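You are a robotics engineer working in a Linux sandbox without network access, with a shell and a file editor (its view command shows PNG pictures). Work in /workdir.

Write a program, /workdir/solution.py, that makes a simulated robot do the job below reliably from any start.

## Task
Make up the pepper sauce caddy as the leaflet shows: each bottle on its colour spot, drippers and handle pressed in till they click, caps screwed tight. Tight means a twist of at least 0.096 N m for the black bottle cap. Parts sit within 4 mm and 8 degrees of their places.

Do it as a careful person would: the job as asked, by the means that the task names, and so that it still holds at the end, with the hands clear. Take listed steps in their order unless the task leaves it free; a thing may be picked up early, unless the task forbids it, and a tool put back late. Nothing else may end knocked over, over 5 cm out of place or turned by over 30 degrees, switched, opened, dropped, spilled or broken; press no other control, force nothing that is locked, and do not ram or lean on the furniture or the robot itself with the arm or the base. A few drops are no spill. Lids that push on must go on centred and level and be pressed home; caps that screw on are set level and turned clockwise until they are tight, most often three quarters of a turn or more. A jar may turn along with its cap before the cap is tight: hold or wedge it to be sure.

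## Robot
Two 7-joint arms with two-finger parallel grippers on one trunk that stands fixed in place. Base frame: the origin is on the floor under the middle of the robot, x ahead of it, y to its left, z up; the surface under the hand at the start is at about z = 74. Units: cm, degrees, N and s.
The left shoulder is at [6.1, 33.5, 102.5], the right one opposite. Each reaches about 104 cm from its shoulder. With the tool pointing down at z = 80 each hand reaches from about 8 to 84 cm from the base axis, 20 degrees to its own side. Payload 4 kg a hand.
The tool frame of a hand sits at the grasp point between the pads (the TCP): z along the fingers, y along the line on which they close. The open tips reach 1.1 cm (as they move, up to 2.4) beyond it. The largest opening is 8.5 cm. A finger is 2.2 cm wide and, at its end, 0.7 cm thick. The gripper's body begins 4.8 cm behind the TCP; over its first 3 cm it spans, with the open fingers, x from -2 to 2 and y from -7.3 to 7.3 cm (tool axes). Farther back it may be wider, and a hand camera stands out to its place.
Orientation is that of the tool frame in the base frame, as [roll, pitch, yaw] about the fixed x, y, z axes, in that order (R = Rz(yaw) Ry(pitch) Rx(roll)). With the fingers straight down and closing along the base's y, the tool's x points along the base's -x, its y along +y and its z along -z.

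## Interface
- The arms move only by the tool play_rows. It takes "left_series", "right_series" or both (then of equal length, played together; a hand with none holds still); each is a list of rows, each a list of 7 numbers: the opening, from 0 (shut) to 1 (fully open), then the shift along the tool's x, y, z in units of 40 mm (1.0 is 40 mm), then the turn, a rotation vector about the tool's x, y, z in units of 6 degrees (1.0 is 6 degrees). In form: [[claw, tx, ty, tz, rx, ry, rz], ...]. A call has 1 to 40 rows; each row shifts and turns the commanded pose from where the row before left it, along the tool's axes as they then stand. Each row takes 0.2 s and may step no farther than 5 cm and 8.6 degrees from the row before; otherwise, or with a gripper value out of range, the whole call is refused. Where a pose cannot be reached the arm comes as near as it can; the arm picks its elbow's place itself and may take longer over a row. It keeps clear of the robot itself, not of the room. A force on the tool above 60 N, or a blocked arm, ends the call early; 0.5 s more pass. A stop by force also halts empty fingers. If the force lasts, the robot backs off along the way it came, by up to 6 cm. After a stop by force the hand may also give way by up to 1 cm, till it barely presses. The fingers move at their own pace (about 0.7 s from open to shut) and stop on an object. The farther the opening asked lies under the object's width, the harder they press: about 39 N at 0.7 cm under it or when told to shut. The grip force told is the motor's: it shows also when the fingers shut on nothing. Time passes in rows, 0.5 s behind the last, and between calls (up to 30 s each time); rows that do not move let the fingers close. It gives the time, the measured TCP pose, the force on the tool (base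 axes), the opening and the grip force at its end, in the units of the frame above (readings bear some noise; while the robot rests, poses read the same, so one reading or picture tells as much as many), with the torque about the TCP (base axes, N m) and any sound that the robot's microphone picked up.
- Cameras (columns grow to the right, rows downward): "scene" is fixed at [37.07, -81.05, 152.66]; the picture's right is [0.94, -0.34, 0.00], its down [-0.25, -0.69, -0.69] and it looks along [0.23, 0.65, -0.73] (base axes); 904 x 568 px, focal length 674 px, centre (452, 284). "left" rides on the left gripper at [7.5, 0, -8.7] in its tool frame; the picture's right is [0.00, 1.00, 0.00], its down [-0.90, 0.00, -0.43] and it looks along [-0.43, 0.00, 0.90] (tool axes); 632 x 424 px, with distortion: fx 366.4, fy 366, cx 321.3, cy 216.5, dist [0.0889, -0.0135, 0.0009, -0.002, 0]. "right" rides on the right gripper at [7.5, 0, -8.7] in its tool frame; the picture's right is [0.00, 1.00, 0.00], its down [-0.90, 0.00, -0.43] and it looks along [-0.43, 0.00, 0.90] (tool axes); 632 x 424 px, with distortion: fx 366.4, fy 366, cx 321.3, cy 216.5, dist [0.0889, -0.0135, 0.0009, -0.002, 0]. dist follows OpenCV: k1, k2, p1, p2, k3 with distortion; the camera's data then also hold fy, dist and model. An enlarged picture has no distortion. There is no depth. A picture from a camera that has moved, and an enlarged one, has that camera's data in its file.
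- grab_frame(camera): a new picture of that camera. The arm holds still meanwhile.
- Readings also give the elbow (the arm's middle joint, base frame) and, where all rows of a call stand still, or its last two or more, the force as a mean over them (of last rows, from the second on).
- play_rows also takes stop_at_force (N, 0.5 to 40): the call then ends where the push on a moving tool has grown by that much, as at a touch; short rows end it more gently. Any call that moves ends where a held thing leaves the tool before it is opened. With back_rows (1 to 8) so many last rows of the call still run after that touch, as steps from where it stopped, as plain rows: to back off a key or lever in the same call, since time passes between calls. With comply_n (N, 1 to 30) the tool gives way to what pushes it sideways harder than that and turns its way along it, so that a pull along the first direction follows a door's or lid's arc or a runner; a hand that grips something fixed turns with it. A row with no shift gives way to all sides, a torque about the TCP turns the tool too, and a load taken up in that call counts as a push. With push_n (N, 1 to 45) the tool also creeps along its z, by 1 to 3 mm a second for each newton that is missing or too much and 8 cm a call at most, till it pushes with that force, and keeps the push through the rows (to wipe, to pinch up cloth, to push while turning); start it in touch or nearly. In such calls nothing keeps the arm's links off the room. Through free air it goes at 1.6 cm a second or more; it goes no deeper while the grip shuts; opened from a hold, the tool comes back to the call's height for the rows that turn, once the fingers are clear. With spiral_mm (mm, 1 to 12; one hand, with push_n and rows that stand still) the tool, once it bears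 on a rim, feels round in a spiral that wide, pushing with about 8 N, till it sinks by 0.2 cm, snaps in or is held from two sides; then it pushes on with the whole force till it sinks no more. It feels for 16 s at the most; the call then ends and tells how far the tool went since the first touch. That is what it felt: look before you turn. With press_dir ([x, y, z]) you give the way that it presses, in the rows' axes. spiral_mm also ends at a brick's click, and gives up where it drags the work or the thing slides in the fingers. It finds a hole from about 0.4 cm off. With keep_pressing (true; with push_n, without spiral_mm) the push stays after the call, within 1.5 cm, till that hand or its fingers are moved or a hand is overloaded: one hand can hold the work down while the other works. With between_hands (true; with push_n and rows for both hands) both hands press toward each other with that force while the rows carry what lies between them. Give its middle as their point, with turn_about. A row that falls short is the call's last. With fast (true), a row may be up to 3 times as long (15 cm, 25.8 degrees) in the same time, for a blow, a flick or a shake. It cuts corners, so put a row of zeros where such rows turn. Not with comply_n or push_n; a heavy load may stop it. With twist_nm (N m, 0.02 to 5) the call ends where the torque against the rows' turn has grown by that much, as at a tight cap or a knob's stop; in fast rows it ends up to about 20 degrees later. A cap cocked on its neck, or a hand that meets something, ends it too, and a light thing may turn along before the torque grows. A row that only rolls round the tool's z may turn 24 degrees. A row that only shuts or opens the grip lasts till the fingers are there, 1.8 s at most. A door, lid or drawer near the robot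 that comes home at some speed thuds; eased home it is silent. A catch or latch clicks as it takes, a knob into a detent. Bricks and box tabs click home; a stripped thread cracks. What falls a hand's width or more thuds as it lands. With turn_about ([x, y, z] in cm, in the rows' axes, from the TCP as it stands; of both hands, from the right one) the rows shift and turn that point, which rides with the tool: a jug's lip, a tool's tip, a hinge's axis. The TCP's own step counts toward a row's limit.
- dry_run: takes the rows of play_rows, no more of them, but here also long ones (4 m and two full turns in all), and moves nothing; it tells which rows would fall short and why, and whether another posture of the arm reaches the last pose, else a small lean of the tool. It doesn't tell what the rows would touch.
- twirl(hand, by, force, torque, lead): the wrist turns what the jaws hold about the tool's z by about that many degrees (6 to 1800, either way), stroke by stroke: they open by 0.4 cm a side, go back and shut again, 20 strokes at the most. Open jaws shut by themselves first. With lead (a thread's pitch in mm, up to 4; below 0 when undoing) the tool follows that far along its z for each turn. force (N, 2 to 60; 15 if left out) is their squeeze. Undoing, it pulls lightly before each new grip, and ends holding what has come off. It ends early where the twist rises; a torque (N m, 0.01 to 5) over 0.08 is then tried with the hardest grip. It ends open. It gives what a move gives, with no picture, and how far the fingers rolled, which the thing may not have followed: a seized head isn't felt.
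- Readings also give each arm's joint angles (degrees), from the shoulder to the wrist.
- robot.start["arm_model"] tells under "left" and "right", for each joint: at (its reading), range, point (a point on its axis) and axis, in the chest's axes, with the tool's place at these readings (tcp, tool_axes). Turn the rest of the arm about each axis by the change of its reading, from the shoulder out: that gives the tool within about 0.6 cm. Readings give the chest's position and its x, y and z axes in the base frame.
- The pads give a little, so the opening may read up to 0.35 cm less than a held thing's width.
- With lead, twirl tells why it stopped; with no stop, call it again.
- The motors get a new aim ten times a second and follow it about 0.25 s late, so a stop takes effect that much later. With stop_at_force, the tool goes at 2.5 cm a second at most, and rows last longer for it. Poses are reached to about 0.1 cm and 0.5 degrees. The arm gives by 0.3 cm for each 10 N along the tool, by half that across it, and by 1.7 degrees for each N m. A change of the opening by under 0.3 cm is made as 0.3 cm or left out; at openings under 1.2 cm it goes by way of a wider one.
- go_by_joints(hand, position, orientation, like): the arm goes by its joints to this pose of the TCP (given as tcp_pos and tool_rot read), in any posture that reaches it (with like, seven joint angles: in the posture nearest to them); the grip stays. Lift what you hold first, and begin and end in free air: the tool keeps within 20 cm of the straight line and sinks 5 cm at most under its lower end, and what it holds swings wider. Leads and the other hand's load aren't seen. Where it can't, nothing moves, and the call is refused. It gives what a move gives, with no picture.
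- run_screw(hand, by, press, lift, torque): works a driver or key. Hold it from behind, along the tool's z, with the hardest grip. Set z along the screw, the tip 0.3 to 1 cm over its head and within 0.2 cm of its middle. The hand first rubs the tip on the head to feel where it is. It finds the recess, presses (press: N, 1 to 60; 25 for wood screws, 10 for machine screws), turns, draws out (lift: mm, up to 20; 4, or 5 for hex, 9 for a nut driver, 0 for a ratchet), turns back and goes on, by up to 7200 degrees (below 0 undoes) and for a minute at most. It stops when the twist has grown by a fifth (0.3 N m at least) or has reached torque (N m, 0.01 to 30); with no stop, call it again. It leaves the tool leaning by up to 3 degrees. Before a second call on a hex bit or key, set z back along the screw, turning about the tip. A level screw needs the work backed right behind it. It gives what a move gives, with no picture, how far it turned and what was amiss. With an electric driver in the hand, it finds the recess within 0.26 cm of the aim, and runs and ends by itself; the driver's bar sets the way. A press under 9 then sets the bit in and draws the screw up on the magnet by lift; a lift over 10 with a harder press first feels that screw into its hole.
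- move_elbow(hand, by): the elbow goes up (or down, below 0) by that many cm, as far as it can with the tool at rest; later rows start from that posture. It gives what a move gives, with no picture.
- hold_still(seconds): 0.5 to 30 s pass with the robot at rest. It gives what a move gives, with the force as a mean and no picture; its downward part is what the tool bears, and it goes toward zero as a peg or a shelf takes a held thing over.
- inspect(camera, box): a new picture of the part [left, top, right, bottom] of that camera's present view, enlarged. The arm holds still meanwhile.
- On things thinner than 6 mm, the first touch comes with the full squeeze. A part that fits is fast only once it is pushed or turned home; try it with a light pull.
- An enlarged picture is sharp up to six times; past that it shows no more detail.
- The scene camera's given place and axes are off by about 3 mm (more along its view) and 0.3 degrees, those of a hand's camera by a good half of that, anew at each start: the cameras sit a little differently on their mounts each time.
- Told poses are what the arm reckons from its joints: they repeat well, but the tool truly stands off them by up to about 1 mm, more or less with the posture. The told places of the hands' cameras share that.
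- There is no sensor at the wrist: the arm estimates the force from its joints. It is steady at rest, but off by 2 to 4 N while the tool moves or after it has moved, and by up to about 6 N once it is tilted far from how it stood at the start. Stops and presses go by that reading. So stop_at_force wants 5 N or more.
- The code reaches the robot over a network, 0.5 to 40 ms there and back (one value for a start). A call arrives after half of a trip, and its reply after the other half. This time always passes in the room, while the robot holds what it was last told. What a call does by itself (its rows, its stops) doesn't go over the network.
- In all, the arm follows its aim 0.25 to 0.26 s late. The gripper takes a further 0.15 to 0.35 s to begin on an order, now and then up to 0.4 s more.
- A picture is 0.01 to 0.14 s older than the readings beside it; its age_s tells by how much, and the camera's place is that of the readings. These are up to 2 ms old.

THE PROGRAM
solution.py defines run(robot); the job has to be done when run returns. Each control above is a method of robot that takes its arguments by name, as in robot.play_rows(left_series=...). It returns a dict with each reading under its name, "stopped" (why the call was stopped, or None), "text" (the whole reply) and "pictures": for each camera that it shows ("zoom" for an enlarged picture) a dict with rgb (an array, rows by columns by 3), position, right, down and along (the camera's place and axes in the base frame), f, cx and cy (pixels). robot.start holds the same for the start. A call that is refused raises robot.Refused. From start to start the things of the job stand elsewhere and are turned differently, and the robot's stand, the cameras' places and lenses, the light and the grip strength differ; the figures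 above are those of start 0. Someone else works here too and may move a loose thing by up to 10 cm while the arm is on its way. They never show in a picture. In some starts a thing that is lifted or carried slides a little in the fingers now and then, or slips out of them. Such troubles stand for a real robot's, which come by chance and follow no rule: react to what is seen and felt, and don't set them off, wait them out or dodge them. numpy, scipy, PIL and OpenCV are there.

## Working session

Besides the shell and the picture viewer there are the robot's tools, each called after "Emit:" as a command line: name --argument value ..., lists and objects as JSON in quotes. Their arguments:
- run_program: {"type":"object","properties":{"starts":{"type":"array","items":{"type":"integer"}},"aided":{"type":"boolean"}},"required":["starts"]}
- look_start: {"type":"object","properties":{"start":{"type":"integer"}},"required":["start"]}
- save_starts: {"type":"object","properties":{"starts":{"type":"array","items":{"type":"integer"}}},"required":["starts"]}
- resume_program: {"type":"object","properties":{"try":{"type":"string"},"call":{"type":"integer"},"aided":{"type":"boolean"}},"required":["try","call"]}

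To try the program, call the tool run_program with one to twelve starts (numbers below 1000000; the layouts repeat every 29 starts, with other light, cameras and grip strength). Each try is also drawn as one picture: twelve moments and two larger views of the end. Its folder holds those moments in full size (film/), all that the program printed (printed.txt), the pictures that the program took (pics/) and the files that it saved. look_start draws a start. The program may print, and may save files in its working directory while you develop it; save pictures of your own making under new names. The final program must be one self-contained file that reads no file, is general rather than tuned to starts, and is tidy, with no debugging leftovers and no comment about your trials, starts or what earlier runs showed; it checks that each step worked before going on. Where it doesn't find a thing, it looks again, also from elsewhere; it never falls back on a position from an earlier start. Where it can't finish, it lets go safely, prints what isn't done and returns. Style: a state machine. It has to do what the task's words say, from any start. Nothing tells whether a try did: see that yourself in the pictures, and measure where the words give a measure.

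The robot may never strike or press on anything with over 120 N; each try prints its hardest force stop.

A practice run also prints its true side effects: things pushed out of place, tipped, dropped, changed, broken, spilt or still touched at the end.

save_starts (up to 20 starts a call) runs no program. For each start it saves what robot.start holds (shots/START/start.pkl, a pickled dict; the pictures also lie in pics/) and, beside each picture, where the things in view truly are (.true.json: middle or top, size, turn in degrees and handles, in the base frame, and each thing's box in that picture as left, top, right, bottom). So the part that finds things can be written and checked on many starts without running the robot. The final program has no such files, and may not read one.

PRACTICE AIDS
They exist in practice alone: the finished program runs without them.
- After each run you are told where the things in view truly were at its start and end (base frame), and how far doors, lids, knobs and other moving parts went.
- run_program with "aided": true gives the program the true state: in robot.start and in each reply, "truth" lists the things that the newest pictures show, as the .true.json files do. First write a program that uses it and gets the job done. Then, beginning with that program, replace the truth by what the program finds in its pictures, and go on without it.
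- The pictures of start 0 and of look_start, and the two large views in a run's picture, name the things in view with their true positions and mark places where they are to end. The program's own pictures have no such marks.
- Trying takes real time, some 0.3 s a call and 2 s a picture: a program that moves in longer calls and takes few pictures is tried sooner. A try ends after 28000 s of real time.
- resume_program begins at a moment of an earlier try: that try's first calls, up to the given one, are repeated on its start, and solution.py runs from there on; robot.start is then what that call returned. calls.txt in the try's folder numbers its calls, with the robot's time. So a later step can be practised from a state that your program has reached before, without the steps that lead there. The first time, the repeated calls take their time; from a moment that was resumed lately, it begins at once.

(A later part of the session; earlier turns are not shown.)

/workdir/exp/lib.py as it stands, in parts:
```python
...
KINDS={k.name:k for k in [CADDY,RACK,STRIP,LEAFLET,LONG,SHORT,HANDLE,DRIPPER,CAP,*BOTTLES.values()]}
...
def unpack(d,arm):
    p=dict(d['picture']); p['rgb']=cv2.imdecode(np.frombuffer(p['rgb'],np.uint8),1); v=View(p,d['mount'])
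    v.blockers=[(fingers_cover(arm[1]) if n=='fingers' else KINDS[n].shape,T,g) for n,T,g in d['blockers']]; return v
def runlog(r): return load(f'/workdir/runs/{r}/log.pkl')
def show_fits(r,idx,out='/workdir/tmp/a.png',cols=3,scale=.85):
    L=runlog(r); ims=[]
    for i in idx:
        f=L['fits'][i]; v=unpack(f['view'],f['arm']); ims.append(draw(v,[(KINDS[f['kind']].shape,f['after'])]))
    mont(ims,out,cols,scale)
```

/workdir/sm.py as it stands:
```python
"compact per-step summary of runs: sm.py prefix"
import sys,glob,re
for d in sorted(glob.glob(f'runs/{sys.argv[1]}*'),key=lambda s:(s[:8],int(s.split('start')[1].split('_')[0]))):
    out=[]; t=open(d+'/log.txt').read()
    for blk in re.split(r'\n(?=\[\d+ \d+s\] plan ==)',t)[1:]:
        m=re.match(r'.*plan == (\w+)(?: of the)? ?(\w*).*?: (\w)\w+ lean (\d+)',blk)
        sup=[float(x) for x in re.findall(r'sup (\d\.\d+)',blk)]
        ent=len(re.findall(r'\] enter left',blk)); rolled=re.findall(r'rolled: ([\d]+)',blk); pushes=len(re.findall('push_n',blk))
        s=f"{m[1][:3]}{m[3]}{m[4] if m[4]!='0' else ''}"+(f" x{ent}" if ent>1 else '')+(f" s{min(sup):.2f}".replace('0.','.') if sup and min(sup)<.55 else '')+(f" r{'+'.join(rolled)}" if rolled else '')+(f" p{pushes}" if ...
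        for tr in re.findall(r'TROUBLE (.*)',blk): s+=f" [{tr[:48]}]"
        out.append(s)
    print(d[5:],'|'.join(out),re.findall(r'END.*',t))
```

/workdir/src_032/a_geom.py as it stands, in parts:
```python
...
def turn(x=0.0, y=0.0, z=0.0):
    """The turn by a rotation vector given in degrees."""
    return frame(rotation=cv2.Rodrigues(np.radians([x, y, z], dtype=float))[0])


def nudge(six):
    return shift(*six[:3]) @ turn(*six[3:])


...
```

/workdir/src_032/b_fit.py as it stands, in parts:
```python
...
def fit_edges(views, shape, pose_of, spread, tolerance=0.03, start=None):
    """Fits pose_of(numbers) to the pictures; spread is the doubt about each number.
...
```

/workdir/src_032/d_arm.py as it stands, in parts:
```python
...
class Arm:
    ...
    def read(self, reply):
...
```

```bash
cd /workdir; for s in 298; do echo "== $s"; awk '/plan == short/{p=1} /plan == brown/{p=0} p' runs/032_start$s/log.txt | grep -v "see caddy" | cut -c1-175 | head -48; done
```

```text
== 298
[71 121s] plan == short divider: left lean 10 at [71.6  22.51]
[74 125s]    #8 see short divider sup 0.63 [-0.05  0.12 -0.04  0.02  0.   -0.05] true short dar d[-0.12 -0.17  0.04] yaw-0 tilt0
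[78 135s] take w 0.81 g 38.0 F [-2.5  1.1  1.4]
[81 139s]    #9 load short divider sup 0.60 [-0.11 -0.09 -0.02 -0.08 -0.78 -0.19] true short dar d[-0.16 -0.14  0.05] yaw-0 tilt0
[89 146s]      play_rows {'stop_at_force': 7} off [ 0.06 -0.05  0.76] F [ 1.5 -2.4  1.7] T [0.29 0.21 0.02] w 0.81 | stopped in row 7 (left hand): the force on the tool change
[89 146s] enter left [-0.06  0.05  4.34 -0.04  0.37 -0.15] misses 0
[91 147s]    #11 load short divider sup 0.57 [ 0.01  0.01  0.03  0.02 -0.09  0.03] true short dar d[-0.13 -0.16  0.09] yaw0 tilt0
[99 154s]      play_rows {'stop_at_force': 7} off [-0.02  0.01  0.8 ] F [-2.4 -1.2  2.6] T [ 0.04 -0.12 -0.11] w 0.81 | stopped in row 5 (left hand): the force on the tool cha
[99 154s] enter left [ 0.05 -0.01  4.37 -0.03 -0.04 -0.17] misses 1
[101 156s]    #13 load short divider sup 0.58 [-0.02  0.01  0.03 -0.04 -0.06 -0.03] true short dar d[-0.14 -0.1   0.04] yaw0 tilt1
[109 163s]      play_rows {'stop_at_force': 7} off [0.04 0.02 0.34] F [ 0.  -1.7  0.4] T [0.11 0.18 0.07] w 0.81 | stopped in row 10 (left hand): the force on the tool changed
[109 163s] enter left [-0.01  0.03  3.97  0.03  0.02  0.25] misses 2
[110 164s] TROUBLE the short divider does not go in 
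[114 170s]    #15 load short divider sup 0.83 [-0.   -0.04 -0.02  0.13 -0.02  0.11] true short dar d[-0.14 -0.13  0.03] yaw-0 tilt1
[117 176s]      play_rows {'stop_at_force': 9} off [ 0.12 -0.02  1.02] F [ 0.4 -1.2  0.4] T [0.11 0.14 0.13] w 0.81 | stopped in row 20 (left hand): the force on the tool chan
[117 176s] set_down left [ 0.03  0.04 -0.09  0.05  0.26  0.27] misses 0
[120 179s]    #16 see short divider sup 0.79 [ 0.08  0.04 -0.12  0.26  0.35  0.19] true short dar d[-0.14 -0.12  0.12] yaw-0 tilt0
[120 179s] plan == short divider: left lean 0 at [54. 21.]
[123 181s]    #17 see short divider sup 0.83 [ 0.14  0.02 -0.01 -0.   -0.    0.12] true short dar d[-0.12 -0.06  0.01] yaw-0 tilt0
[127 188s] take w 0.81 g 38.0 F [-0.2 -2.   1.7]
[130 192s]    #18 load short divider sup 0.62 [ 0.09 -0.1  -0.08 -0.06 -0.34  0.01] true short dar d[-0.04  0.03 -0.07] yaw0 tilt0
[138 199s]      play_rows {'stop_at_force': 7} off [-0.04  0.02  0.79] F [-0.6 -2.3  2.6] T [ 0.24  0.14 -0.06] w 0.81 | stopped in row 7 (left hand): the force on the tool ch
[138 199s] enter left [ 0.03 -0.01  4.32 -0.16 -0.07 -0.05] misses 3
[140 200s]    #20 load short divider sup 0.61 [-0.12  0.01  0.09  0.   -0.33  0.1 ] true short dar d[-0.12 -0.01  0.02] yaw0 tilt0
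[148 208s]      play_rows {'stop_at_force': 7} off [0.14 0.14 0.41] F [1.7 0.6 1.9] T [-0.13  0.54  0.06] w 0.81 | stopped in row 10 (left hand): the force on the tool changed
[148 208s] enter left [-0.07  0.1   4.    0.04 -0.44  0.24] misses 4
[150 209s]    #22 load short divider sup 0.63 [ 0.1  -0.01 -0.04  0.    0.38  0.01] true short dar d[-0.06  0.05 -0.18] yaw-0 tilt3
[158 216s]      play_rows {'stop_at_force': 7} off [-0.14 -0.09  0.96] F [-1.8 -1.3  1.3] T [ 0.19 -0.17 -0.02] w 0.81 | stopped in row 6 (left hand): the force on the tool ch
[158 216s] enter left [-0.03 -0.15  4.48 -0.06  0.57  0.36] misses 5
[159 217s] TROUBLE the short divider does not go in 
[163 223s]    #24 load short divider sup 0.87 [ 0.04 -0.03 -0.01 -0.06  1.81 -0.13] true short dar d[-0.13 -0.06 -0.14] yaw0 tilt3
[167 230s]      play_rows {'stop_at_force': 9} off [ 0.04 -0.07  0.98] F [-1.6 -2.1  3.2] T [ 0.24 -0.18 -0.01] w 0.81 | stopped in row 18 (left hand): the force on the tool c
[167 230s] set_down left [-0.05 -0.03 -0.04  0.19  0.17 -0.19] misses 0
[170 232s]    #25 see short divider sup 0.81 [-0.06 -0.   -0.07 -0.07 -0.06 -0.22] true short dar d[-0.07 -0.15  0.07] yaw0 tilt0
[170 232s] plan == short divider: left lean 10 at [60.  9.]
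[173 235s]    #26 see short divider sup 0.85 [-0.03  0.01 -0.02  0.   -0.   -0.18] true short dar d[-0.09 -0.13  0.02] yaw0 tilt0
[177 242s] take w 0.81 g 37.5 F [ 1.6 -0.9  2.2]
[180 246s]    #27 load short divider sup 0.69 [-0.04 -0.1  -0.03 -0.1  -0.13 -0.06] true short dar d[-0.06  0.02  0.01] yaw-1 tilt0
[189 254s]    #29 load short divider sup 0.58 [ 0.    0.03 -0.02 -0.25 -0.24  0.48] true short dar d[-0.07 -0.07 -0.02] yaw-0 tilt1
[189 254s] enter left [-0.04 -0.04  3.56 -0.19  0.55  0.17] misses 6
[190 259s]      play_rows {'stop_at_force': 9} off [ 0.05 -0.07  0.3 ] F [0.3 0.  4.8] T [ 0.18 -0.05 -0.13] w 0.81 | stopped in row 18 (left hand): the force on the tool chan
[190 259s] lower left [-0.07 -0.01  0.03 -0.08  0.05 -0.01] misses 6
[193 262s]    #30 see short divider sup 0.68 [-0.08  0.04  0.05  0.07  0.16  0.41] true short dar d[-0.06 -0.07 -0.01] yaw-0 tilt0
```

```bash
cd /workdir; for s in 309; do echo "== $s"; awk '/plan == green/{p=1} /plan == yellow/{p=0} p' runs/032_start$s/log.txt | cut -c1-165 | grep -v "play_rows" | head -60; done; python3 sm.py 032 | sed 's/\[[^]]*\]//g' | grep -o -E "^[0-9_a-z]+ |[a-z]{4}[0-9]* x[0-9]+" | tr '\n' ' '
```

```text
== 309
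[108 167s] plan == green bottle: left lean 24 at [83.04 22.56]
[113 173s]    #17 see green bottle sup 0.72 [ 0.09 -0.03 -0.04  0.    0.    0.03] true green sau d[ 0.17 -0.19  0.04] yaw-12 tilt0
[117 180s] take w 2.18 g 45.0 F [-0.9  2.7 -2.9]
[120 186s]    #18 load green bottle sup 0.63 [-1.46  0.04 -0.42 -0.55 -7.03  0.46] true green sau d[-0.13 -1.53  0.13] yaw-12 tilt1
[121 186s]    #19 see caddy sup 0.72 [-0.07 -0.15  0.01 -0.   -0.    0.01] true gift cadd d[ 0.03 -0.12  0.05] yaw-0 tilt0
[126 192s] enter left [ 0.09  0.05  4.19  0.03 -0.1  -0.09] misses 0
[128 194s]    #20 load green bottle sup 0.62 [-0.04  0.   -0.03 -0.1  -0.14 -0.02] true green sau d[-0.03 -0.81 -0.03] yaw-12 tilt7
[129 194s]    #21 see caddy sup 0.72 [ 0.03 -0.02 -0.   -0.   -0.   -0.  ] true gift cadd d[ 0.03 -0.15  0.05] yaw-0 tilt0
[136 202s] enter left [ 0.08 -0.03  4.22 -0.14 -0.19 -0.12] misses 1
[138 203s]    #22 load green bottle sup 0.61 [-0.01  0.03  0.03 -0.    0.05  0.04] true green sau d[-0.07 -0.84 -0.  ] yaw-12 tilt7
[139 203s]    #23 see caddy sup 0.71 [ 0.02  0.01 -0.02 -0.   -0.   -0.02] true gift cadd d[ 0.05 -0.16  0.08] yaw-0 tilt0
[146 211s] enter left [ 0.02  0.1   4.15  0.07  0.32 -0.19] misses 2
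[148 212s]    #24 load green bottle sup 0.61 [ 0.01 -0.01 -0.    0.01 -0.04 -0.02] true green sau d[-0.04 -0.82 -0.  ] yaw-12 tilt7
[149 212s]    #25 see caddy sup 0.73 [-0.03  0.01 -0.   -0.   -0.    0.01] true gift cadd d[ 0.04 -0.13  0.08] yaw-0 tilt0
[152 217s] enter left [-0.01 -0.02  4.21 -0.03 -0.04 -0.12] misses 3
[154 219s]    #26 load green bottle sup 0.65 [-0.98  0.   -0.81  0.   -6.49  0.  ] true green sau d[ 0.01 -2.06 -0.12] yaw-12 tilt7
[155 219s]    #27 see caddy sup 0.71 [ 0.   -0.01  0.01 -0.   -0.    0.04] true gift cadd d[ 0.03 -0.14  0.07] yaw-0 tilt0
[157 221s]    #28 load green bottle sup 0.59 [-0.05  0.02  0.03 -0.    0.12  0.02] true green sau d[-0.01 -1.41 -0.15] yaw-13 tilt14
[158 221s]    #29 see caddy sup 0.73 [ 0.02 -0.01  0.03 -0.   -0.   -0.04] true gift cadd d[ 0.03 -0.16  0.04] yaw-0 tilt0
[163 227s] enter left [ 0.08  0.08  4.21  0.11  0.08 -0.04] misses 4
[165 228s]    #30 load green bottle sup 0.58 [ 0.03 -0.05  0.    0.1   0.05 -0.02] true green sau d[-0.06 -1.41 -0.14] yaw-13 tilt13
[166 228s]    #31 see caddy sup 0.65 [-0.01 -0.01 -0.   -0.   -0.    0.39] true gift cadd d[ 0.02 -0.16  0.05] yaw-0 tilt0
[168 230s]    #32 load green bottle sup 0.57 [-0.02 -0.01  0.01  0.06 -0.05  0.  ] true green sau d[-0.05 -1.38 -0.13] yaw-13 tilt14
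[169 230s]    #33 see caddy sup 0.66 [ 0.02  0.01  0.   -0.   -0.   -0.38] true gift cadd d[ 0.04 -0.17  0.04] yaw-0 tilt0
[176 237s] enter left [-0.06 -0.14  4.25 -0.07  0.17  0.02] misses 5
[178 238s]    #34 load green bottle sup 0.60 [ 0.03  0.   -0.    0.03 -0.01  0.01] true green sau d[-0.06 -1.4  -0.16] yaw-13 tilt13
[179 238s]    #35 see caddy sup 0.66 [-0.01  0.01  0.01 -0.   -0.    0.05] true gift cadd d[ 0.04 -0.26  0.04] yaw-0 tilt0
[181 240s]    #36 load green bottle sup 0.59 [-0.   -0.01 -0.02  0.03 -0.01 -0.01] true green sau d[-0.07 -1.43 -0.19] yaw-13 tilt13
[182 240s]    #37 see caddy sup 0.73 [-0.   -0.01  0.01 -0.   -0.   -0.07] true gift cadd d[ 0.03 -0.27  0.02] yaw-0 tilt0
[189 247s] enter left [ 0.01 -0.02  4.22  0.    0.04  1.33] misses 6
[190 249s] TROUBLE the green bottle does not go in 
[194 254s]    #38 load green bottle sup 0.56 [-0.01  0.04  0.01 -0.03 -0.08  0.04] true green sau d[-0.02 -1.36 -0.1 ] yaw-13 tilt14
[196 259s] set_down left [ 0.03 -0.13  0.02 -0.11 -0.14  0.09] misses 0
[199 262s]    #39 see green bottle sup 0.17 [ 0.09 -0.02 -0.03 -0.03  0.34 -0.03] true green sau d[-0.23 -2.71  0.03] yaw-14 tilt0
[199 262s] TROUBLE the green bottle does not sit in its place 
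[212 282s]     locate 0.18 0.19 0.19 0.18 0.20 0.18 0.18 0.19 0.19 0.16 0.19 0.15 0.16 0.18 0.17 0.20 0.15 0.20 0.05 0.14 0.15
[212 282s] search found green bottle at [50.62 18.43 79.6 ] up [0. 0. 1.] true green sau d[ 0.18 -0.23  0.  ] tilt0
[212 282s] plan == green bottle: left lean 0 at [50.62 18.43]
[215 301s]    #40 see green bottle sup 0.61 [ 0.1  -0.2  -0.03  0.    0.    1.56] true green sau d[ 0.04 -0.06  0.03] yaw0 tilt0
[219 309s] take w 2.11 g 44.7 F [ 1.   1.1 -3.6]
[222 313s]    #41 load green bottle sup 0.71 [-0.    0.01 -0.04  0.13 -0.13 -0.36] true green sau d[-0.01  0.02 -0.06] yaw-0 tilt0
[223 313s]    #42 see caddy sup 0.73 [-0.12  0.04 -0.01  0.   -0.   -0.05] true gift cadd d[ 0.   -0.14  0.03] yaw0 tilt0
[225 315s]    #43 load green bottle sup 0.69 [ 0.   -0.03 -0.01  0.02  0.06  0.05] true green sau d[ 0.01 -0.08 -0.01] yaw-0 tilt0
[226 315s]    #44 see caddy sup 0.71 [ 0.01 -0.01  0.01  0.   -0.   -0.  ] true gift cadd d[-0.   -0.16  0.02] yaw0 tilt0
[230 320s] enter left [-0.03 -0.03  3.63  0.   -0.08 -1.44] misses 7
[231 324s] lower left [-0.02 -0.05  0.03  0.08 -0.01 -1.44] misses 7
[234 328s]    #45 see green bottle sup 0.70 [-0.02  0.01  0.02  0.2  -0.13 -1.45] true green sau d[ 0.01 -0.07  0.  ] yaw0 tilt0
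032_start298  shol10 x3 shol x3 032_start300  shol x3 032_start305  capr x2 032_start306  shol10 x2 capr x2 032_start307  capr x2 032_start308  shol10 x3 032_start309  grel24 x7 032_start310  capr x2 032_start311  032_start312  capr x2 032_start313  shor x2 032_start314  
```

```bash
cd /workdir; cat > exp/t_g.py <<'EOF'
exec(open('/workdir/exp/lib.py').read())
show_fits('032_start309',[17,18,26],cols=3,scale=.8)
L=runlog('032_start309'); f=L['fits'][17]; v=unpack(f['view'],f['arm']); k=KINDS[f['kind']]
for yaw in range(-24,25,4):
    p=f['after']@turn(z=yaw)
    n,s,_=fit_edges([v],k.shape,lambda n:p@nudge(n),[.3,.3,.06,.01,.01,4]); print(yaw,round(s,2),n,end=' | ')
EOF
python3 exp/t_g.py; sed -n 150,239p src/b_fit.py
```

```text
-24 0.73 [ 0.    0.   -0.03  0.    0.    0.01] | -20 0.73 [ 0.    0.   -0.02  0.    0.    0.01] | -16 0.73 [ 0.    0.   -0.02  0.    0.    0.01] | -12 0.73 [ 0.   -0.   -0.02  0.    0.    0.01] | -8 0.73 [ 0.    0.   -0.02  0.    0.    0.01] | -4 0.73 [ 0.   -0.   -0.03  0.    0.    0.01] | 0 0.73 [ 0.   -0.   -0.03  0.    0.    0.01] | 4 0.73 [ 0.   -0.   -0.02  0.    0.    0.01] | 8 0.73 [ 0.   -0.   -0.02  0.    0.    0.01] | 12 0.73 [ 0.   -0.   -0.03  0.    0.    0.01] | 16 0.73 [ 0.   -0.   -0.02  0.    0.    0.01] | 20 0.73 [ 0.   -0.   -0.03  0.    0.    0.01] | 24 0.73 [ 0.   -0.   -0.02  0.    0.    0.01] |         return values.reshape(pixels.shape[:-1] + image.shape[2:])


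class EdgeProbe:
    """How strong an edge is at each distance across a shape's expected edges in one picture."""

    STEPS = 24

    def __init__(self, view, shape, pose, span):
        eye = apply(inverse(pose), view.eye)
        local, tangents = shape.edges(eye)
        points = apply(pose, local)
        pixels = view.project(points)
        scale = view.scale(points.mean(0))
        along = (view.project(points + 0.01 * tangents @ pose[:3, :3].T) - pixels) / (0.01 * scale)
        keep = view.sees(points, 5) & ~shape.hides(local, eye) & (norm(along) > 0.2)
        self.view, self.local, self.pixels = view, local[keep], pixels[keep]
        self.count = int(keep.sum())
        self.step = max(0.5, span * scale / self.STEPS)
        self.pixel = 1 / scale
        along = unit(along[keep])
        self.normal = along[:, ::-1] * [1, -1]
        if not self.count:
            return
        across = np.arange(-self.STEPS - 6, self.STEPS + 7) * self.step
        width = np.linspace(-1, 1, 7) * min(5.0, 0.25 * shape.spacing * scale)
        grid = (self.pixels[:, None, None] + across[:, None, None] * self.normal[:, None, None]
                + width[:, None] * along[:, None, None])
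        profile = view.sample(grid).mean(2)
        profile = cv2.GaussianBlur(profile, (9, 1), max(0.8, 1.0 / self.step))
        slope = norm(profile[:, 2:] - profile[:, :-2]) / (2 * min(self.step, 1.0))
        slope = slope[:, 4:-4] * 120 / (60 + profile[:, 5:-5].mean(2))
        left, middle, right = slope[:, :-2], slope[:, 1:-1], slope[:, 2:]
        is_peak = (middle >= left) & (middle > right)
        between = 0.5 * (left - right) / np.minimum(left + right - 2 * middle, -1e-6)
        self.places = (np.arange(-self.STEPS, self.STEPS + 1) + between * is_peak) * self.step * self.pixel
        self.strength = is_peak * middle ** 2 / (middle ** 2 + 5.0 ** 2)

    def offsets(self, pose):
        """How far (cm) the edges of the shape in this pose lie across from the probed ones."""
        return ((self.view.project(apply(pose, self.local)) - self.pixels) * self.normal).sum(1) * self.pixel


def fit_edges(views, shape, pose_of, spread, tolerance=0.03, start=None):
    """Fits pose_of(numbers) to the pictures; spread is the doubt about each number.

    Gives the numbers, the share of the edges that the pictures bear out, and the numbers' doubt."""
    spread = np.array(spread, float)
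    numbers = np.zeros(len(spread)) if start is None else np.array(start, float)
    trials = np.random.default_rng(0).normal(size=(1500, len(spread)))
    support, doubt = 0.0, spread
    for stage, span in enumerate((None, 6 * tolerance, 4 * tolerance)):
        pose = pose_of(numbers)
        moved = [pose_of(numbers + step) for step in np.diag(spread * 0.01)]
        if span is None:
            corners = shape.edges(10 * Z)[0]
            reach = norm(np.hstack([apply(m, corners) - apply(pose, corners) for m in moved]))
            span = max(8 * tolerance, 200 * np.percentile(reach, 75))
        probes = [p for p in (EdgeProbe(v, shape, pose, span) for v in views) if p.count]
        if sum(p.count for p in probes) < 8:
            return numbers, 0.0, spread
        slopes = np.vstack([np.stack([p.offsets(m) * 100 for m in moved], 1) for p in probes])
        places, strength = np.vstack([p.places for p in probes]), np.vstack([p.strength for p in probes])
        sharp = np.concatenate([np.full(p.count, max(tolerance, 0.9 * p.pixel)) for p in probes])
        prior, change = numbers / spread, np.zeros(len(spread))
        if stage == 0:
            cell = np.concatenate([np.full(p.count, p.step * p.pixel) for p in probes])
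            rows = np.arange(len(cell))
            for size, blur in ((1.0, 3.0), (0.4, 1.8), (0.15, 1.2)):
                field = np.pad(cv2.GaussianBlur(strength, (13, 1), blur), ((0, 0), (1, 1)))
                guesses = change + size * trials * (np.arange(len(trials)) > 0)[:, None]
                columns = (np.rint(some @ slopes.T / cell).astype(int) + EdgeProbe.STEPS + 1
                           for some in np.split(guesses, 15))
                score = np.concatenate([field[rows, np.clip(at, 0, field.shape[1] - 1)].mean(1) for at in columns])
                change = guesses[np.argmax(score * np.exp(-0.01 * norm(prior + guesses) ** 2))]
        for widen in (2.5, 2.0, 1.5, 1.2, 1.0, 1.0):
            misses = places - (slopes @ change)[:, None]
            pull = strength * np.exp(-0.5 * (misses / (widen * sharp[:, None])) ** 2)
            best = np.arange(len(pull)), pull.argmax(1)
            weight = pull[best] / (1.5 * sharp) ** 2
            normal = slopes.T @ (slopes * weight[:, None]) + np.eye(len(spread))
            change = change + np.linalg.solve(normal, slopes.T @ (weight * misses[best]) - prior - change)
        numbers = numbers + change * spread
        support, doubt = float(pull[best].mean()), np.sqrt(np.diag(np.linalg.inv(normal))) * spread
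    return numbers, support, doubt


def best_of(fits):
    """Of several (support, pose), the pose that the pictures bear out best."""
    return max(fits, key=lambda fit: fit[0])[1]
```

View /workdir/tmp/a.png

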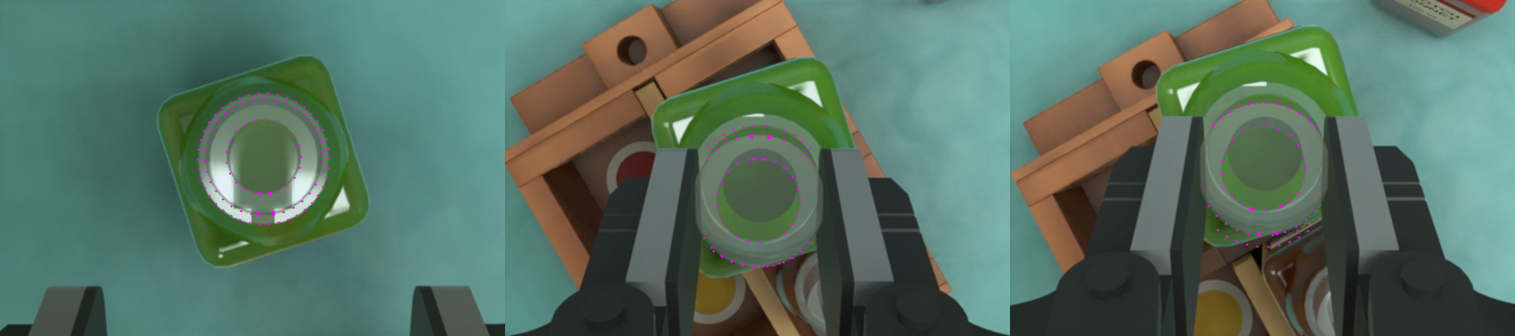

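```bash
cd /workdir; sed -n 1,94p src/b_fit.py
```

```text
# ----------------------------------------------------------------------------
# Shapes, pictures, and the fit of a shape's edges to pictures
# ----------------------------------------------------------------------------

class Shape:
    """A rigid thing: the edges that show in a picture, and its solids (glass hides nothing)."""

    def __init__(self, spacing):
        self.spacing = spacing
        self.points, self.tangents = np.zeros((0, 3)), np.zeros((0, 3))
        self.rods, self.boxes, self.drums, self.glass = [], [], [], []

    def _add(self, points, tangents):
        self.points = np.vstack([self.points, points])
        self.tangents = np.vstack([self.tangents, np.broadcast_to(tangents, points.shape)])

    def _along(self, a, b):
        count = max(1, int(norm(b - a) / self.spacing))
        return a + np.outer((np.arange(count) + 1) / (count + 1), b - a)

    def line(self, *corners):
        corners = np.array(corners, float)
        for a, b in zip(corners, corners[1:]):
            self._add(self._along(a, b), unit(b - a))

    def ring(self, centre, radius, u=X, v=Y, count=12):
        count = max(count, int(2 * np.pi * radius / self.spacing))
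        angles = np.linspace(0, 2 * np.pi, count, endpoint=False)[:, None]
        self._add(centre + radius * (np.cos(angles) * u + np.sin(angles) * v),
                  np.cos(angles) * v - np.sin(angles) * u)

    def rod(self, a, b, radius):
        """The two outlines of a cylinder, which depend on where it is seen from."""
        a, b = np.array(a, float), np.array(b, float)
        self.rods.append((self._along(a, b), unit(b - a), radius))

    def box(self, a, b):
        self.boxes.append((np.minimum(a, b), np.maximum(a, b)))

    def block(self, a, b):
        """A box whose top shows its four edges."""
        self.box(a, b)
        self.line((a[0], a[1], b[2]), (b[0], a[1], b[2]), b, (a[0], b[1], b[2]), (a[0], a[1], b[2]))

    def drum(self, radius, bottom, top):
        self.drums.append((radius, bottom, top))

    def edges(self, eye):
        points, tangents = [self.points], [self.tangents]
        for axis_points, axis, radius in self.rods:
            across = eye - axis_points[0]
            across -= axis * (across @ axis)
            cosine = min(0.99, radius / max(norm(across), 1e-6))
            for side in (-1, 1):
                sideways = side * np.sqrt(1 - cosine ** 2) * np.cross(axis, unit(across))
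                points.append(axis_points + radius * (cosine * unit(across) + sideways))
                tangents.append(np.broadcast_to(axis, axis_points.shape))
        return np.vstack(points), np.vstack(tangents)

    def hides(self, points, eye, grow=-0.02):
        """Which of the points the solids hide from the eye (all in the shape's frame)."""
        ray = eye - points
        ray = np.where(np.abs(ray) < 1e-9, 1e-9, ray)
        hidden = np.zeros(len(points), bool)
        for low, high in self.boxes:
            a, b = (low - grow - points) / ray, (high + grow - points) / ray
            enter, leave = np.minimum(a, b).max(1), np.maximum(a, b).min(1)
            hidden |= np.maximum(enter, 0) < np.minimum(leave, 1)
        for radius, bottom, top in self.drums:
            a, b = (bottom - grow - points[:, 2]) / ray[:, 2], (top + grow - points[:, 2]) / ray[:, 2]
            enter, leave = np.maximum(np.minimum(a, b), 0), np.minimum(np.maximum(a, b), 1)
            nearest = -(points[:, :2] * ray[:, :2]).sum(1) / (ray[:, :2] ** 2).sum(1)
            nearest = np.minimum(np.maximum(nearest, enter), leave)
            hidden |= (enter < leave) & (norm(points[:, :2] + nearest[:, None] * ray[:, :2]) < radius + grow)
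        return hidden

    def distance(self, points):
        """How far each point is from the nearest solid (below zero inside it)."""
        boxes = (np.abs(points - (low + high) / 2) - (high - low) / 2 for low, high in self.boxes)
        drums = (np.stack([norm(points[..., :2]) - radius,
                           np.abs(points[..., 2] - (bottom + top) / 2) - (top - bottom) / 2], -1)
                 for radius, bottom, top in self.drums + self.glass)
        return functools.reduce(np.minimum, (norm(np.maximum(beyond, 0)) + np.minimum(beyond.max(-1), 0)
                                             for beyond in itertools.chain(boxes, drums)))

    def clouds(self, count=2):
        """For each solid, points on its outside."""
        angles = np.radians(np.arange(0, 360, 45))
        return ([lattice(*np.linspace(low, high, count).T) for low, high in self.boxes]
                + [np.array([(radius * np.cos(a), radius * np.sin(a), z) for a in angles for z in (bottom, top)])
                   for radius, bottom, top in self.drums + self.glass])
```

```bash
cd /workdir; ls; wc -l src/*.py; cat src/c_shapes.py
```

```text
build.py
exp
lg.sh
mont.py
pics
pm.py
runs
shots
sm.py
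solution.py
src
src_021
src_022
src_025
src_028
src_030
src_032
start0
stats.py
tmp
    98 src/a_geom.py
   239 src/b_fit.py
   194 src/c_shapes.py
   250 src/d_arm.py
   159 src/e_kinds.py
   126 src/f_find.py
   192 src/f_lost.py
   327 src/g_plan.py
   706 src/h_job.py
  2291 total


# ----------------------------------------------------------------------------
# The kit's parts (each with its origin in the middle of its foot) and the hand
# ----------------------------------------------------------------------------

FLOOR, RIM = 0.8, 5.2                       # heights in the caddy
CELL = 2.7                                  # a colour spot lies this far from both dividers
SOCKET, SOCKET_TOP = 7.4, 3.4
PLATE_HEIGHT = 4.4
RACK_FLOOR, RAIL_TOP, RACK_PITCH = 0.4, 1.6, 4.5
COLLAR, MOUTH = 9.5, 11.2                   # heights on a bottle
PLUG, FLANGE_TOP, NOZZLE_TOP = 0.8, 1.6, 2.0
CAP_HEIGHT, CAP_WIDTH = 3.2, 3.0
BAR = 15.0                                  # height of the handle's bar over its feet
LEAFLET_SLOPE = np.array([0.577, 0, 1])


def caddy_shape():
    shape = Shape(0.4)
    inner, groove = 4.955, 0.465
    for signs in mirrored(1, 1):
        m = np.array([*signs, 1])
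        shape.line(*m * [(6.0, 0, RIM), (6.0, groove, RIM), (inner, groove, RIM), (inner, inner, RIM),
                         (groove, inner, RIM), (groove, 5.45, RIM), (0, 5.45, RIM)])
        shape.line(*m * [(0, 5.95, RIM), (6.4, 5.95, RIM), (6.4, 0, RIM)])
        shape.line(*m * [(6.4, 5.95, FLOOR), (8.6, 5.95, FLOOR), (8.6, 1.6, FLOOR)])
        shape.line(*m * [(6.4, 1.6, SOCKET_TOP), (8.6, 1.6, SOCKET_TOP), (8.6, 0, SOCKET_TOP)])
        shape.line(*m * [(inner, groove, RIM), (inner, groove, FLOOR), (inner, inner, FLOOR),
                         (groove, inner, FLOOR), (groove, inner, RIM)])
        for on_floor, on_wall in ((1.617, 1.27), (1.17, 0.87)):
            shape.ring(m * (CELL, CELL, FLOOR + 0.02), on_floor)
            shape.ring(m * (CELL, 5.98, 3.05), on_wall, X, Z)
        shape.box(m * (inner, groove, 0), m * (6.4, 5.95, RIM))
        shape.box(m * (groove, inner, 0), m * (6.4, 5.95, RIM))
    for side in (-1, 1):
        shape.box((side * 6.0, -5.95, 0), (side * 6.4, 5.95, RIM))
        shape.box((-6.4, side * 5.45, 0), (6.4, side * 5.95, RIM))
        shape.box((side * 6.4, -1.6, 0), (side * 8.6, 1.6, SOCKET_TOP))
        shape.ring((side * SOCKET, 0, SOCKET_TOP), 0.567)
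    shape.box((-8.6, -5.95, 0), (8.6, 5.95, FLOOR))
    return shape


def divider_shape(half, slot_on_top):
    shape = Shape(0.2)
    thick, top, slot = 0.405, PLATE_HEIGHT, 0.465
    for signs in mirrored(1, 1):
        m = np.array([*signs, 1])
        inner = 0.6 if slot_on_top else 0.0
        shape.line(*m * [(inner, thick, top), (half, thick, top), (half, thick, 0), (0.6, thick, 0)])
    for side in (-1, 1):
        across = [(half, top), (half, 0)] + [(0.6, top)] * slot_on_top
        for x, z in across:
            shape.line((side * x, -thick, z), (side * x, thick, z))
            shape.line((side * x, -0.7 * thick, z), (side * x, 0.7 * thick, z))
        shape.box((side * slot, -thick, 0), (side * half, thick, top))
        mouth, y = top if slot_on_top else 0.0, side * thick
        shape.line((-slot, y, mouth), (-slot, y, top / 2), (slot, y, top / 2), (slot, y, mouth))
    low = 0 if slot_on_top else top / 2
    shape.box((-half, -thick, low), (half, thick, low + top / 2))
    return shape


def rack_shape():
    shape = Shape(0.5)
    shape.block((-9.5, -6, 0), (9.5, 6, RACK_FLOOR))
    shape.block((-9.5, 3, 0), (9.5, 6, 2.4))
    for side in (-1, 1):
        shape.ring((side * SOCKET, RACK_PITCH, 2.4), 0.6)
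        for middle in (-RACK_PITCH, 0):
            shape.block((-7, middle + side * 0.5, 0), (7, middle + side * 1.1, RAIL_TOP))
    return shape


def strip_shape():
    shape = Shape(0.5)
    shape.block((-9, -2, 0), (9, 2, 1.2))
    return shape


def leaflet_shape():
    """A sheet that leans back from its lower edge."""
    shape = Shape(1.0)
    top = LEAFLET_SLOPE * 25.7
    shape.line(top - 21 * Y, -21 * Y, 21 * Y, top + 21 * Y)
    for height in np.arange(0, top[2], 1.5):
        shape.box(LEAFLET_SLOPE * height - 21 * Y, (top[0] + 8, 21, height + 1.5))
    return shape


def handle_shape():
    shape = Shape(0.35)
    for side in (-1, 1):
        x = side * SOCKET
        shape.rod((x, 0, 0.2), (x, 0, BAR - 0.9), 0.49)
        shape.ring((side * 8.1, 0, BAR), 0.9, Y, Z)
        shape.ring((x, 0, 0.15), 0.48, count=60)
        shape.box((x - 0.33, -0.33, 0), (x + 0.33, 0.33, BAR))
        shape.box((x - 0.45, -0.15, 0), (x + 0.45, 0.15, BAR))
        shape.box((x - 0.15, -0.45, 0), (x + 0.15, 0.45, BAR))
    shape.rod((-8.1, 0, BAR), (8.1, 0, BAR), 0.9)
    shape.box((-8.1, -0.63, BAR - 0.63), (8.1, 0.63, BAR + 0.63))
    return shape


def bottle_shape():
    shape = Shape(0.2)
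    for quarter in range(4):
        side = turn(z=90 * quarter)
        shape.line(*apply(side, [(2.115, -1.52, 2.95), (2.115, 1.52, 2.95), (2.115, 1.52, 5.85),
                                 (2.115, -1.52, 5.85), (2.115, -1.52, 2.95)]))
        shape.rod(*apply(side, [(1.62, 1.62, 0.8), (1.62, 1.62, 7.0)]), 0.46)
    for radius in (0.7, 1.1):
        shape.ring((0, 0, MOUTH), radius)
        shape.rod((0, 0, COLLAR + 0.1), (0, 0, MOUTH), radius)
    shape.ring((0, 0, COLLAR), 1.346)
    shape.box((-2.1, -1.6, 0), (2.1, 1.6, 7.3))
    shape.box((-1.6, -2.1, 0), (1.6, 2.1, 7.3))
    shape.drum(1.7, 0, 8.3)
    shape.glass = [(1.35, 8.3, COLLAR), (1.1, COLLAR, MOUTH)]
    return shape


def dripper_shape():
    shape = Shape(0.12)
    for height, radius in ((PLUG, 1.058), (FLANGE_TOP, 1.058), (FLANGE_TOP, 0.5), (NOZZLE_TOP, 0.305),
                           (NOZZLE_TOP, 0.127), (0.12, 0.645)):
        shape.ring((0, 0, height), radius)
    shape.rod((0, 0, PLUG), (0, 0, FLANGE_TOP), 1.058)
    shape.drum(1.058, PLUG, FLANGE_TOP)
    shape.drum(0.645, 0.12, PLUG)
    shape.drum(0.3, 0, NOZZLE_TOP)
    return shape


def cap_shape():
    shape = Shape(0.15)
    for height, radius in ((0, 1.484), (CAP_HEIGHT - 0.16, 1.452), (CAP_HEIGHT, 1.365)):
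        shape.ring((0, 0, height), radius)
    shape.rod((0, 0, 0), (0, 0, 2.8), 1.483)
    shape.drum(1.45, 0, CAP_HEIGHT - 0.17)
    return shape


def finger_tip(width):
    """How far the fingertips reach beyond the TCP at this opening."""
    return np.sqrt(5.75 ** 2 - (width / 2 - 0.55) ** 2) - 3.3


def fingers_shape(width):
    """The fingers as the hand's camera sees them, in the tool's frame."""
    shape = Shape(0.15)
    pad, tip = width / 2 + 0.02, finger_tip(width)
    for side in (-1, 1):
        m = np.array([1, side, 1])
        for back in (0.155, 0.67):
            shape.line(*m * [(1.1, pad + back, tip - 3.74), (1.1, pad + back, tip - 0.3)])
        shape.line(*m * [(1.1, pad + 0.155, tip - 3.74), (1.1, pad + 0.67, tip - 3.74)])
        shape.line(*m * [(0.87, pad + 0.1, tip), (0.87, pad + 0.65, tip)])
        shape.line(*m * [(-1.08, pad, tip - 0.6), (-1.08, pad, tip - 3.2)])
        shape.line(*m * [(0.7, pad, tip), (-0.7, pad, tip)])
    return shape


def fingers_cover(width):
    """What the fingers hide from the hand's camera."""
    shape = Shape(1.0)
    pad, tip = width / 2, finger_tip(width)
    for side in (-1, 1):
        m = np.array([1, side, 1])
        shape.box(m * (-1.1, pad, tip - 3.8), m * (1.1, pad + 0.7, tip))
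        shape.box(m * (-0.8, pad + 0.6, tip - 4.0), m * (0.8, pad + 1.5, tip - 0.8))
        shape.box(m * (-2.0, pad + 0.15, -8.0), m * (2.0, 7.5, tip - 3.6))
    return shape


@functools.lru_cache(None)
def hand_balls(width):
    """The hand as balls (x, y, z, radius) in the tool's frame."""
    pad, tip = width / 2, finger_tip(width)
    swing = np.arctan2(4.4, 3.7) - np.arccos((pad - 0.55) / 5.75)
    knuckle = np.array([3.06 + 3.17 * np.cos(swing + 0.12), -8.35 - 3.17 * np.sin(swing + 0.12)])
    links = [((pad + 0.38, tip - 0.38), (pad + 0.38, tip - 3.4), 0.72, 0.4),
             ((pad + 0.9, tip - 1.5), (pad + 2.2, tip - 4.8), 0.4, 0.6),
             ((pad + 2.57, tip - 5.1), knuckle, 0.7, 0.65),
             ((pad + 0.77, tip - 4.45), (1.32, -7.75), 1.35, 0.6),
             (knuckle, (3.06, -8.35), 0.9, 0.7)]
    balls = [(side_x * x, side_y * y, z, radius) for a, b, x, radius in links
             for y, z in np.linspace(a, b, 4) for side_x, side_y in mirrored(1, 1)]
    balls += [(0, y, -8.4, 2.2) for y in (-2, 0, 2)] + [(0, 0, z, 3.9) for z in range(-12, -33, -4)]
    balls += [(8.2, 0, -10.2, 3.0), (5, 0, -11.5, 1.5), (-4.5, 0, -11.5, 2.9)]
    balls += [(6, y, -17, 2.2) for y in (-3, 0, 3)]
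    return np.array(balls)
```

```bash
cd /workdir; grep -n "def posture" -A45 src/d_arm.py; cat exp/t_g.py; cat exp/lib.py; cat exp/ed.py
```

```text
91:    def posture(self, pose):
92-        """With the elbow up: the stretch (cm), the upper arm's rise, the forearm's heading, the wrist's bend,
93-        its twist (zero with the camera away from the elbow) and the forearm's roll (zero with the hand bent down)."""
94-        way = self.wrist(pose) - self.shoulder
95-        stretch, ahead, side = norm(way), unit(way), unit(np.cross(Z, way))
96-        along = np.minimum(self.upper, (self.upper ** 2 - self.fore ** 2 + stretch ** 2) / (2 * stretch))[..., None]
97-        upper = along * ahead + np.sqrt(self.upper ** 2 - along ** 2) * np.cross(ahead, side)
98-        fore, (x, y, z) = unit(way - upper), np.moveaxis(pose[..., :3, :3], -1, 0)
99-        return stretch, *np.degrees([np.arctan2(upper[..., 2], dot(upper, np.cross(side, Z))),
100-                                     np.arctan2(way[..., 1], way[..., 0]), np.arccos(dot(fore, z)),
101-                                     np.arctan2(dot(fore, y), dot(fore, x)),
102-                                     np.arctan2(dot(z, side), dot(z, np.cross(side, fore)))])
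103-
104-    def strain(self, pose):
105-        """How awkward a pose is, or each of several: zero if easy, infinite if out of reach."""
106-        stretch, rise, _, bend, twist, roll = self.posture(pose)
107-        across = -np.minimum(self.outward * pose[..., 1, 3], self.outward * self.wrist(pose)[..., 1])
108-        beyond = np.array([(stretch - self.reach + 4) / 3, (37 - stretch) / 3, (rise - 72) / 10, (bend - 98) / 10,
109-                           (abs(twist) - 100) / 35, (abs(roll) - 70) / 25, (across - 24) / 7])
110-        cost = (np.maximum(beyond, 0) ** 2).sum(0) + (np.maximum(40 - bend, 0) / 12) ** 2
111-        return np.where(beyond.max(0) < 1.3, cost, np.inf)[()]
112-
113-    def within_reach(self, pose):
114-        """The pose, drawn toward the shoulder as far as the arm needs."""
115-        for _ in range(40):
116-            stretch, _, _, bend, _, _ = self.posture(pose)
117-            if stretch < self.reach + 0.2 and bend < 111:
118-                break
119-            pose = shift(*0.5 * unit((self.shoulder - self.wrist(pose))[:2])) @ pose
120-        return pose
121-
122-    def spin_to(self, pose):
123-        """About how far the tool has to yaw to get there without passing the wrist's stop."""
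124-        bearing = self.posture(self.pose)[2]
125-        _, _, new_bearing, _, new_twist, _ = self.posture(pose)
126-        return new_twist + self.roll_sense * self.joints[6] + wrap(new_bearing - bearing)
127-
128-    # Moves
129-
130-    def miss(self):
131-        """How far the tool stands from where it was sent (cm, degrees)."""
132-        off = inverse(self.aim) @ self.pose
133-        return float(norm(off[:3, 3])), float(norm(rotation_vector(off)))
134-
135-    def rows(self, path):
136-        steps = [inverse(a) @ b for a, b in zip([self.aim] + path, path)]
exec(open('/workdir/exp/lib.py').read())
show_fits('032_start309',[17,18,26],cols=3,scale=.8)
L=runlog('032_start309'); f=L['fits'][17]; v=unpack(f['view'],f['arm']); k=KINDS[f['kind']]
for yaw in range(-24,25,4):
    p=f['after']@turn(z=yaw)
    n,s,_=fit_edges([v],k.shape,lambda n:p@nudge(n),[.3,.3,.06,.01,.01,4]); print(yaw,round(s,2),n,end=' | ')
import glob,json,pickle,sys
for _f in sorted(glob.glob('/workdir/src/[a-z]_*.py')): exec(compile(open(_f).read(),_f,'exec'))
exec(open('/workdir/exp/dims.py').read())
from PIL import Image
sys.path.insert(0,'/workdir')
from mont import mont
np.set_printoptions(precision=2,suppress=True,linewidth=170)
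def start(s): return load(f'/workdir/shots/{s}/start.pkl')
def truth(s):
    th={}
    for c in ('scene','left','right'):
        for t in json.load(open(f'/workdir/shots/{s}/pics/000_{c}.true.json'))['things']: th[(t['name'],tuple(t['centre']))]=t
    return list(th.values())
def survey_views(s):
    d=load(glob.glob(f'/workdir/runs/*_start{s}/survey.pkl')[0]); out=[]
    for p,m,T,w in d['views']:
        v=View(p,m); v.blockers.append((fingers_cover(w),T,0.15)); out.append(v)
    return out,list(d['truth'].values())
def tpose(t): return shift(t['centre'][0],t['centre'][1],t['foot_top_z'][0])@turn(z=t['yaw'])
SURV=[0,1,2,3,4,5,6,7,9,11,12,13]
KINDS={k.name:k for k in [CADDY,RACK,STRIP,LEAFLET,LONG,SHORT,HANDLE,DRIPPER,CAP,*BOTTLES.values()]}
NAME={'gift caddy':CADDY,'short dark divider':RACK,'dripper rack':STRIP,'white dripper':DRIPPER,'black bottle cap':CAP,**{c+' sauce bottle':BOTTLES[c] for c in COLOURS}}
def unpack(d,arm):
    p=dict(d['picture']); p['rgb']=cv2.imdecode(np.frombuffer(p['rgb'],np.uint8),1); v=View(p,d['mount'])
    v.blockers=[(fingers_cover(arm[1]) if n=='fingers' else KINDS[n].shape,T,g) for n,T,g in d['blockers']]; return v
def runlog(r): return load(f'/workdir/runs/{r}/log.pkl')
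def show_fits(r,idx,out='/workdir/tmp/a.png',cols=3,scale=.85):
    L=runlog(r); ims=[]
    for i in idx:
        f=L['fits'][i]; v=unpack(f['view'],f['arm']); ims.append(draw(v,[(KINDS[f['kind']].shape,f['after'])]))
    mont(ims,out,cols,scale)
def sub(f,a,b,n=1):
    s=open(f).read(); assert s.count(a)>=1,(f,a); open(f,'w').write(s.replace(a,b) if n==0 else s.replace(a,b,n))
def between(f,a,b,new):
    s=open(f).read(); i=s.index(a); j=s.index(b,i) if b else len(s); open(f,'w').write(s[:i]+new+s[j:])
A,B,C,D,K,F,G,J=['/workdir/src/'+n for n in 'a_geom.py b_fit.py c_shapes.py d_arm.py e_kinds.py f_find.py g_plan.py h_job.py'.split()]
DEV='/workdir/exp/dev.py'
```

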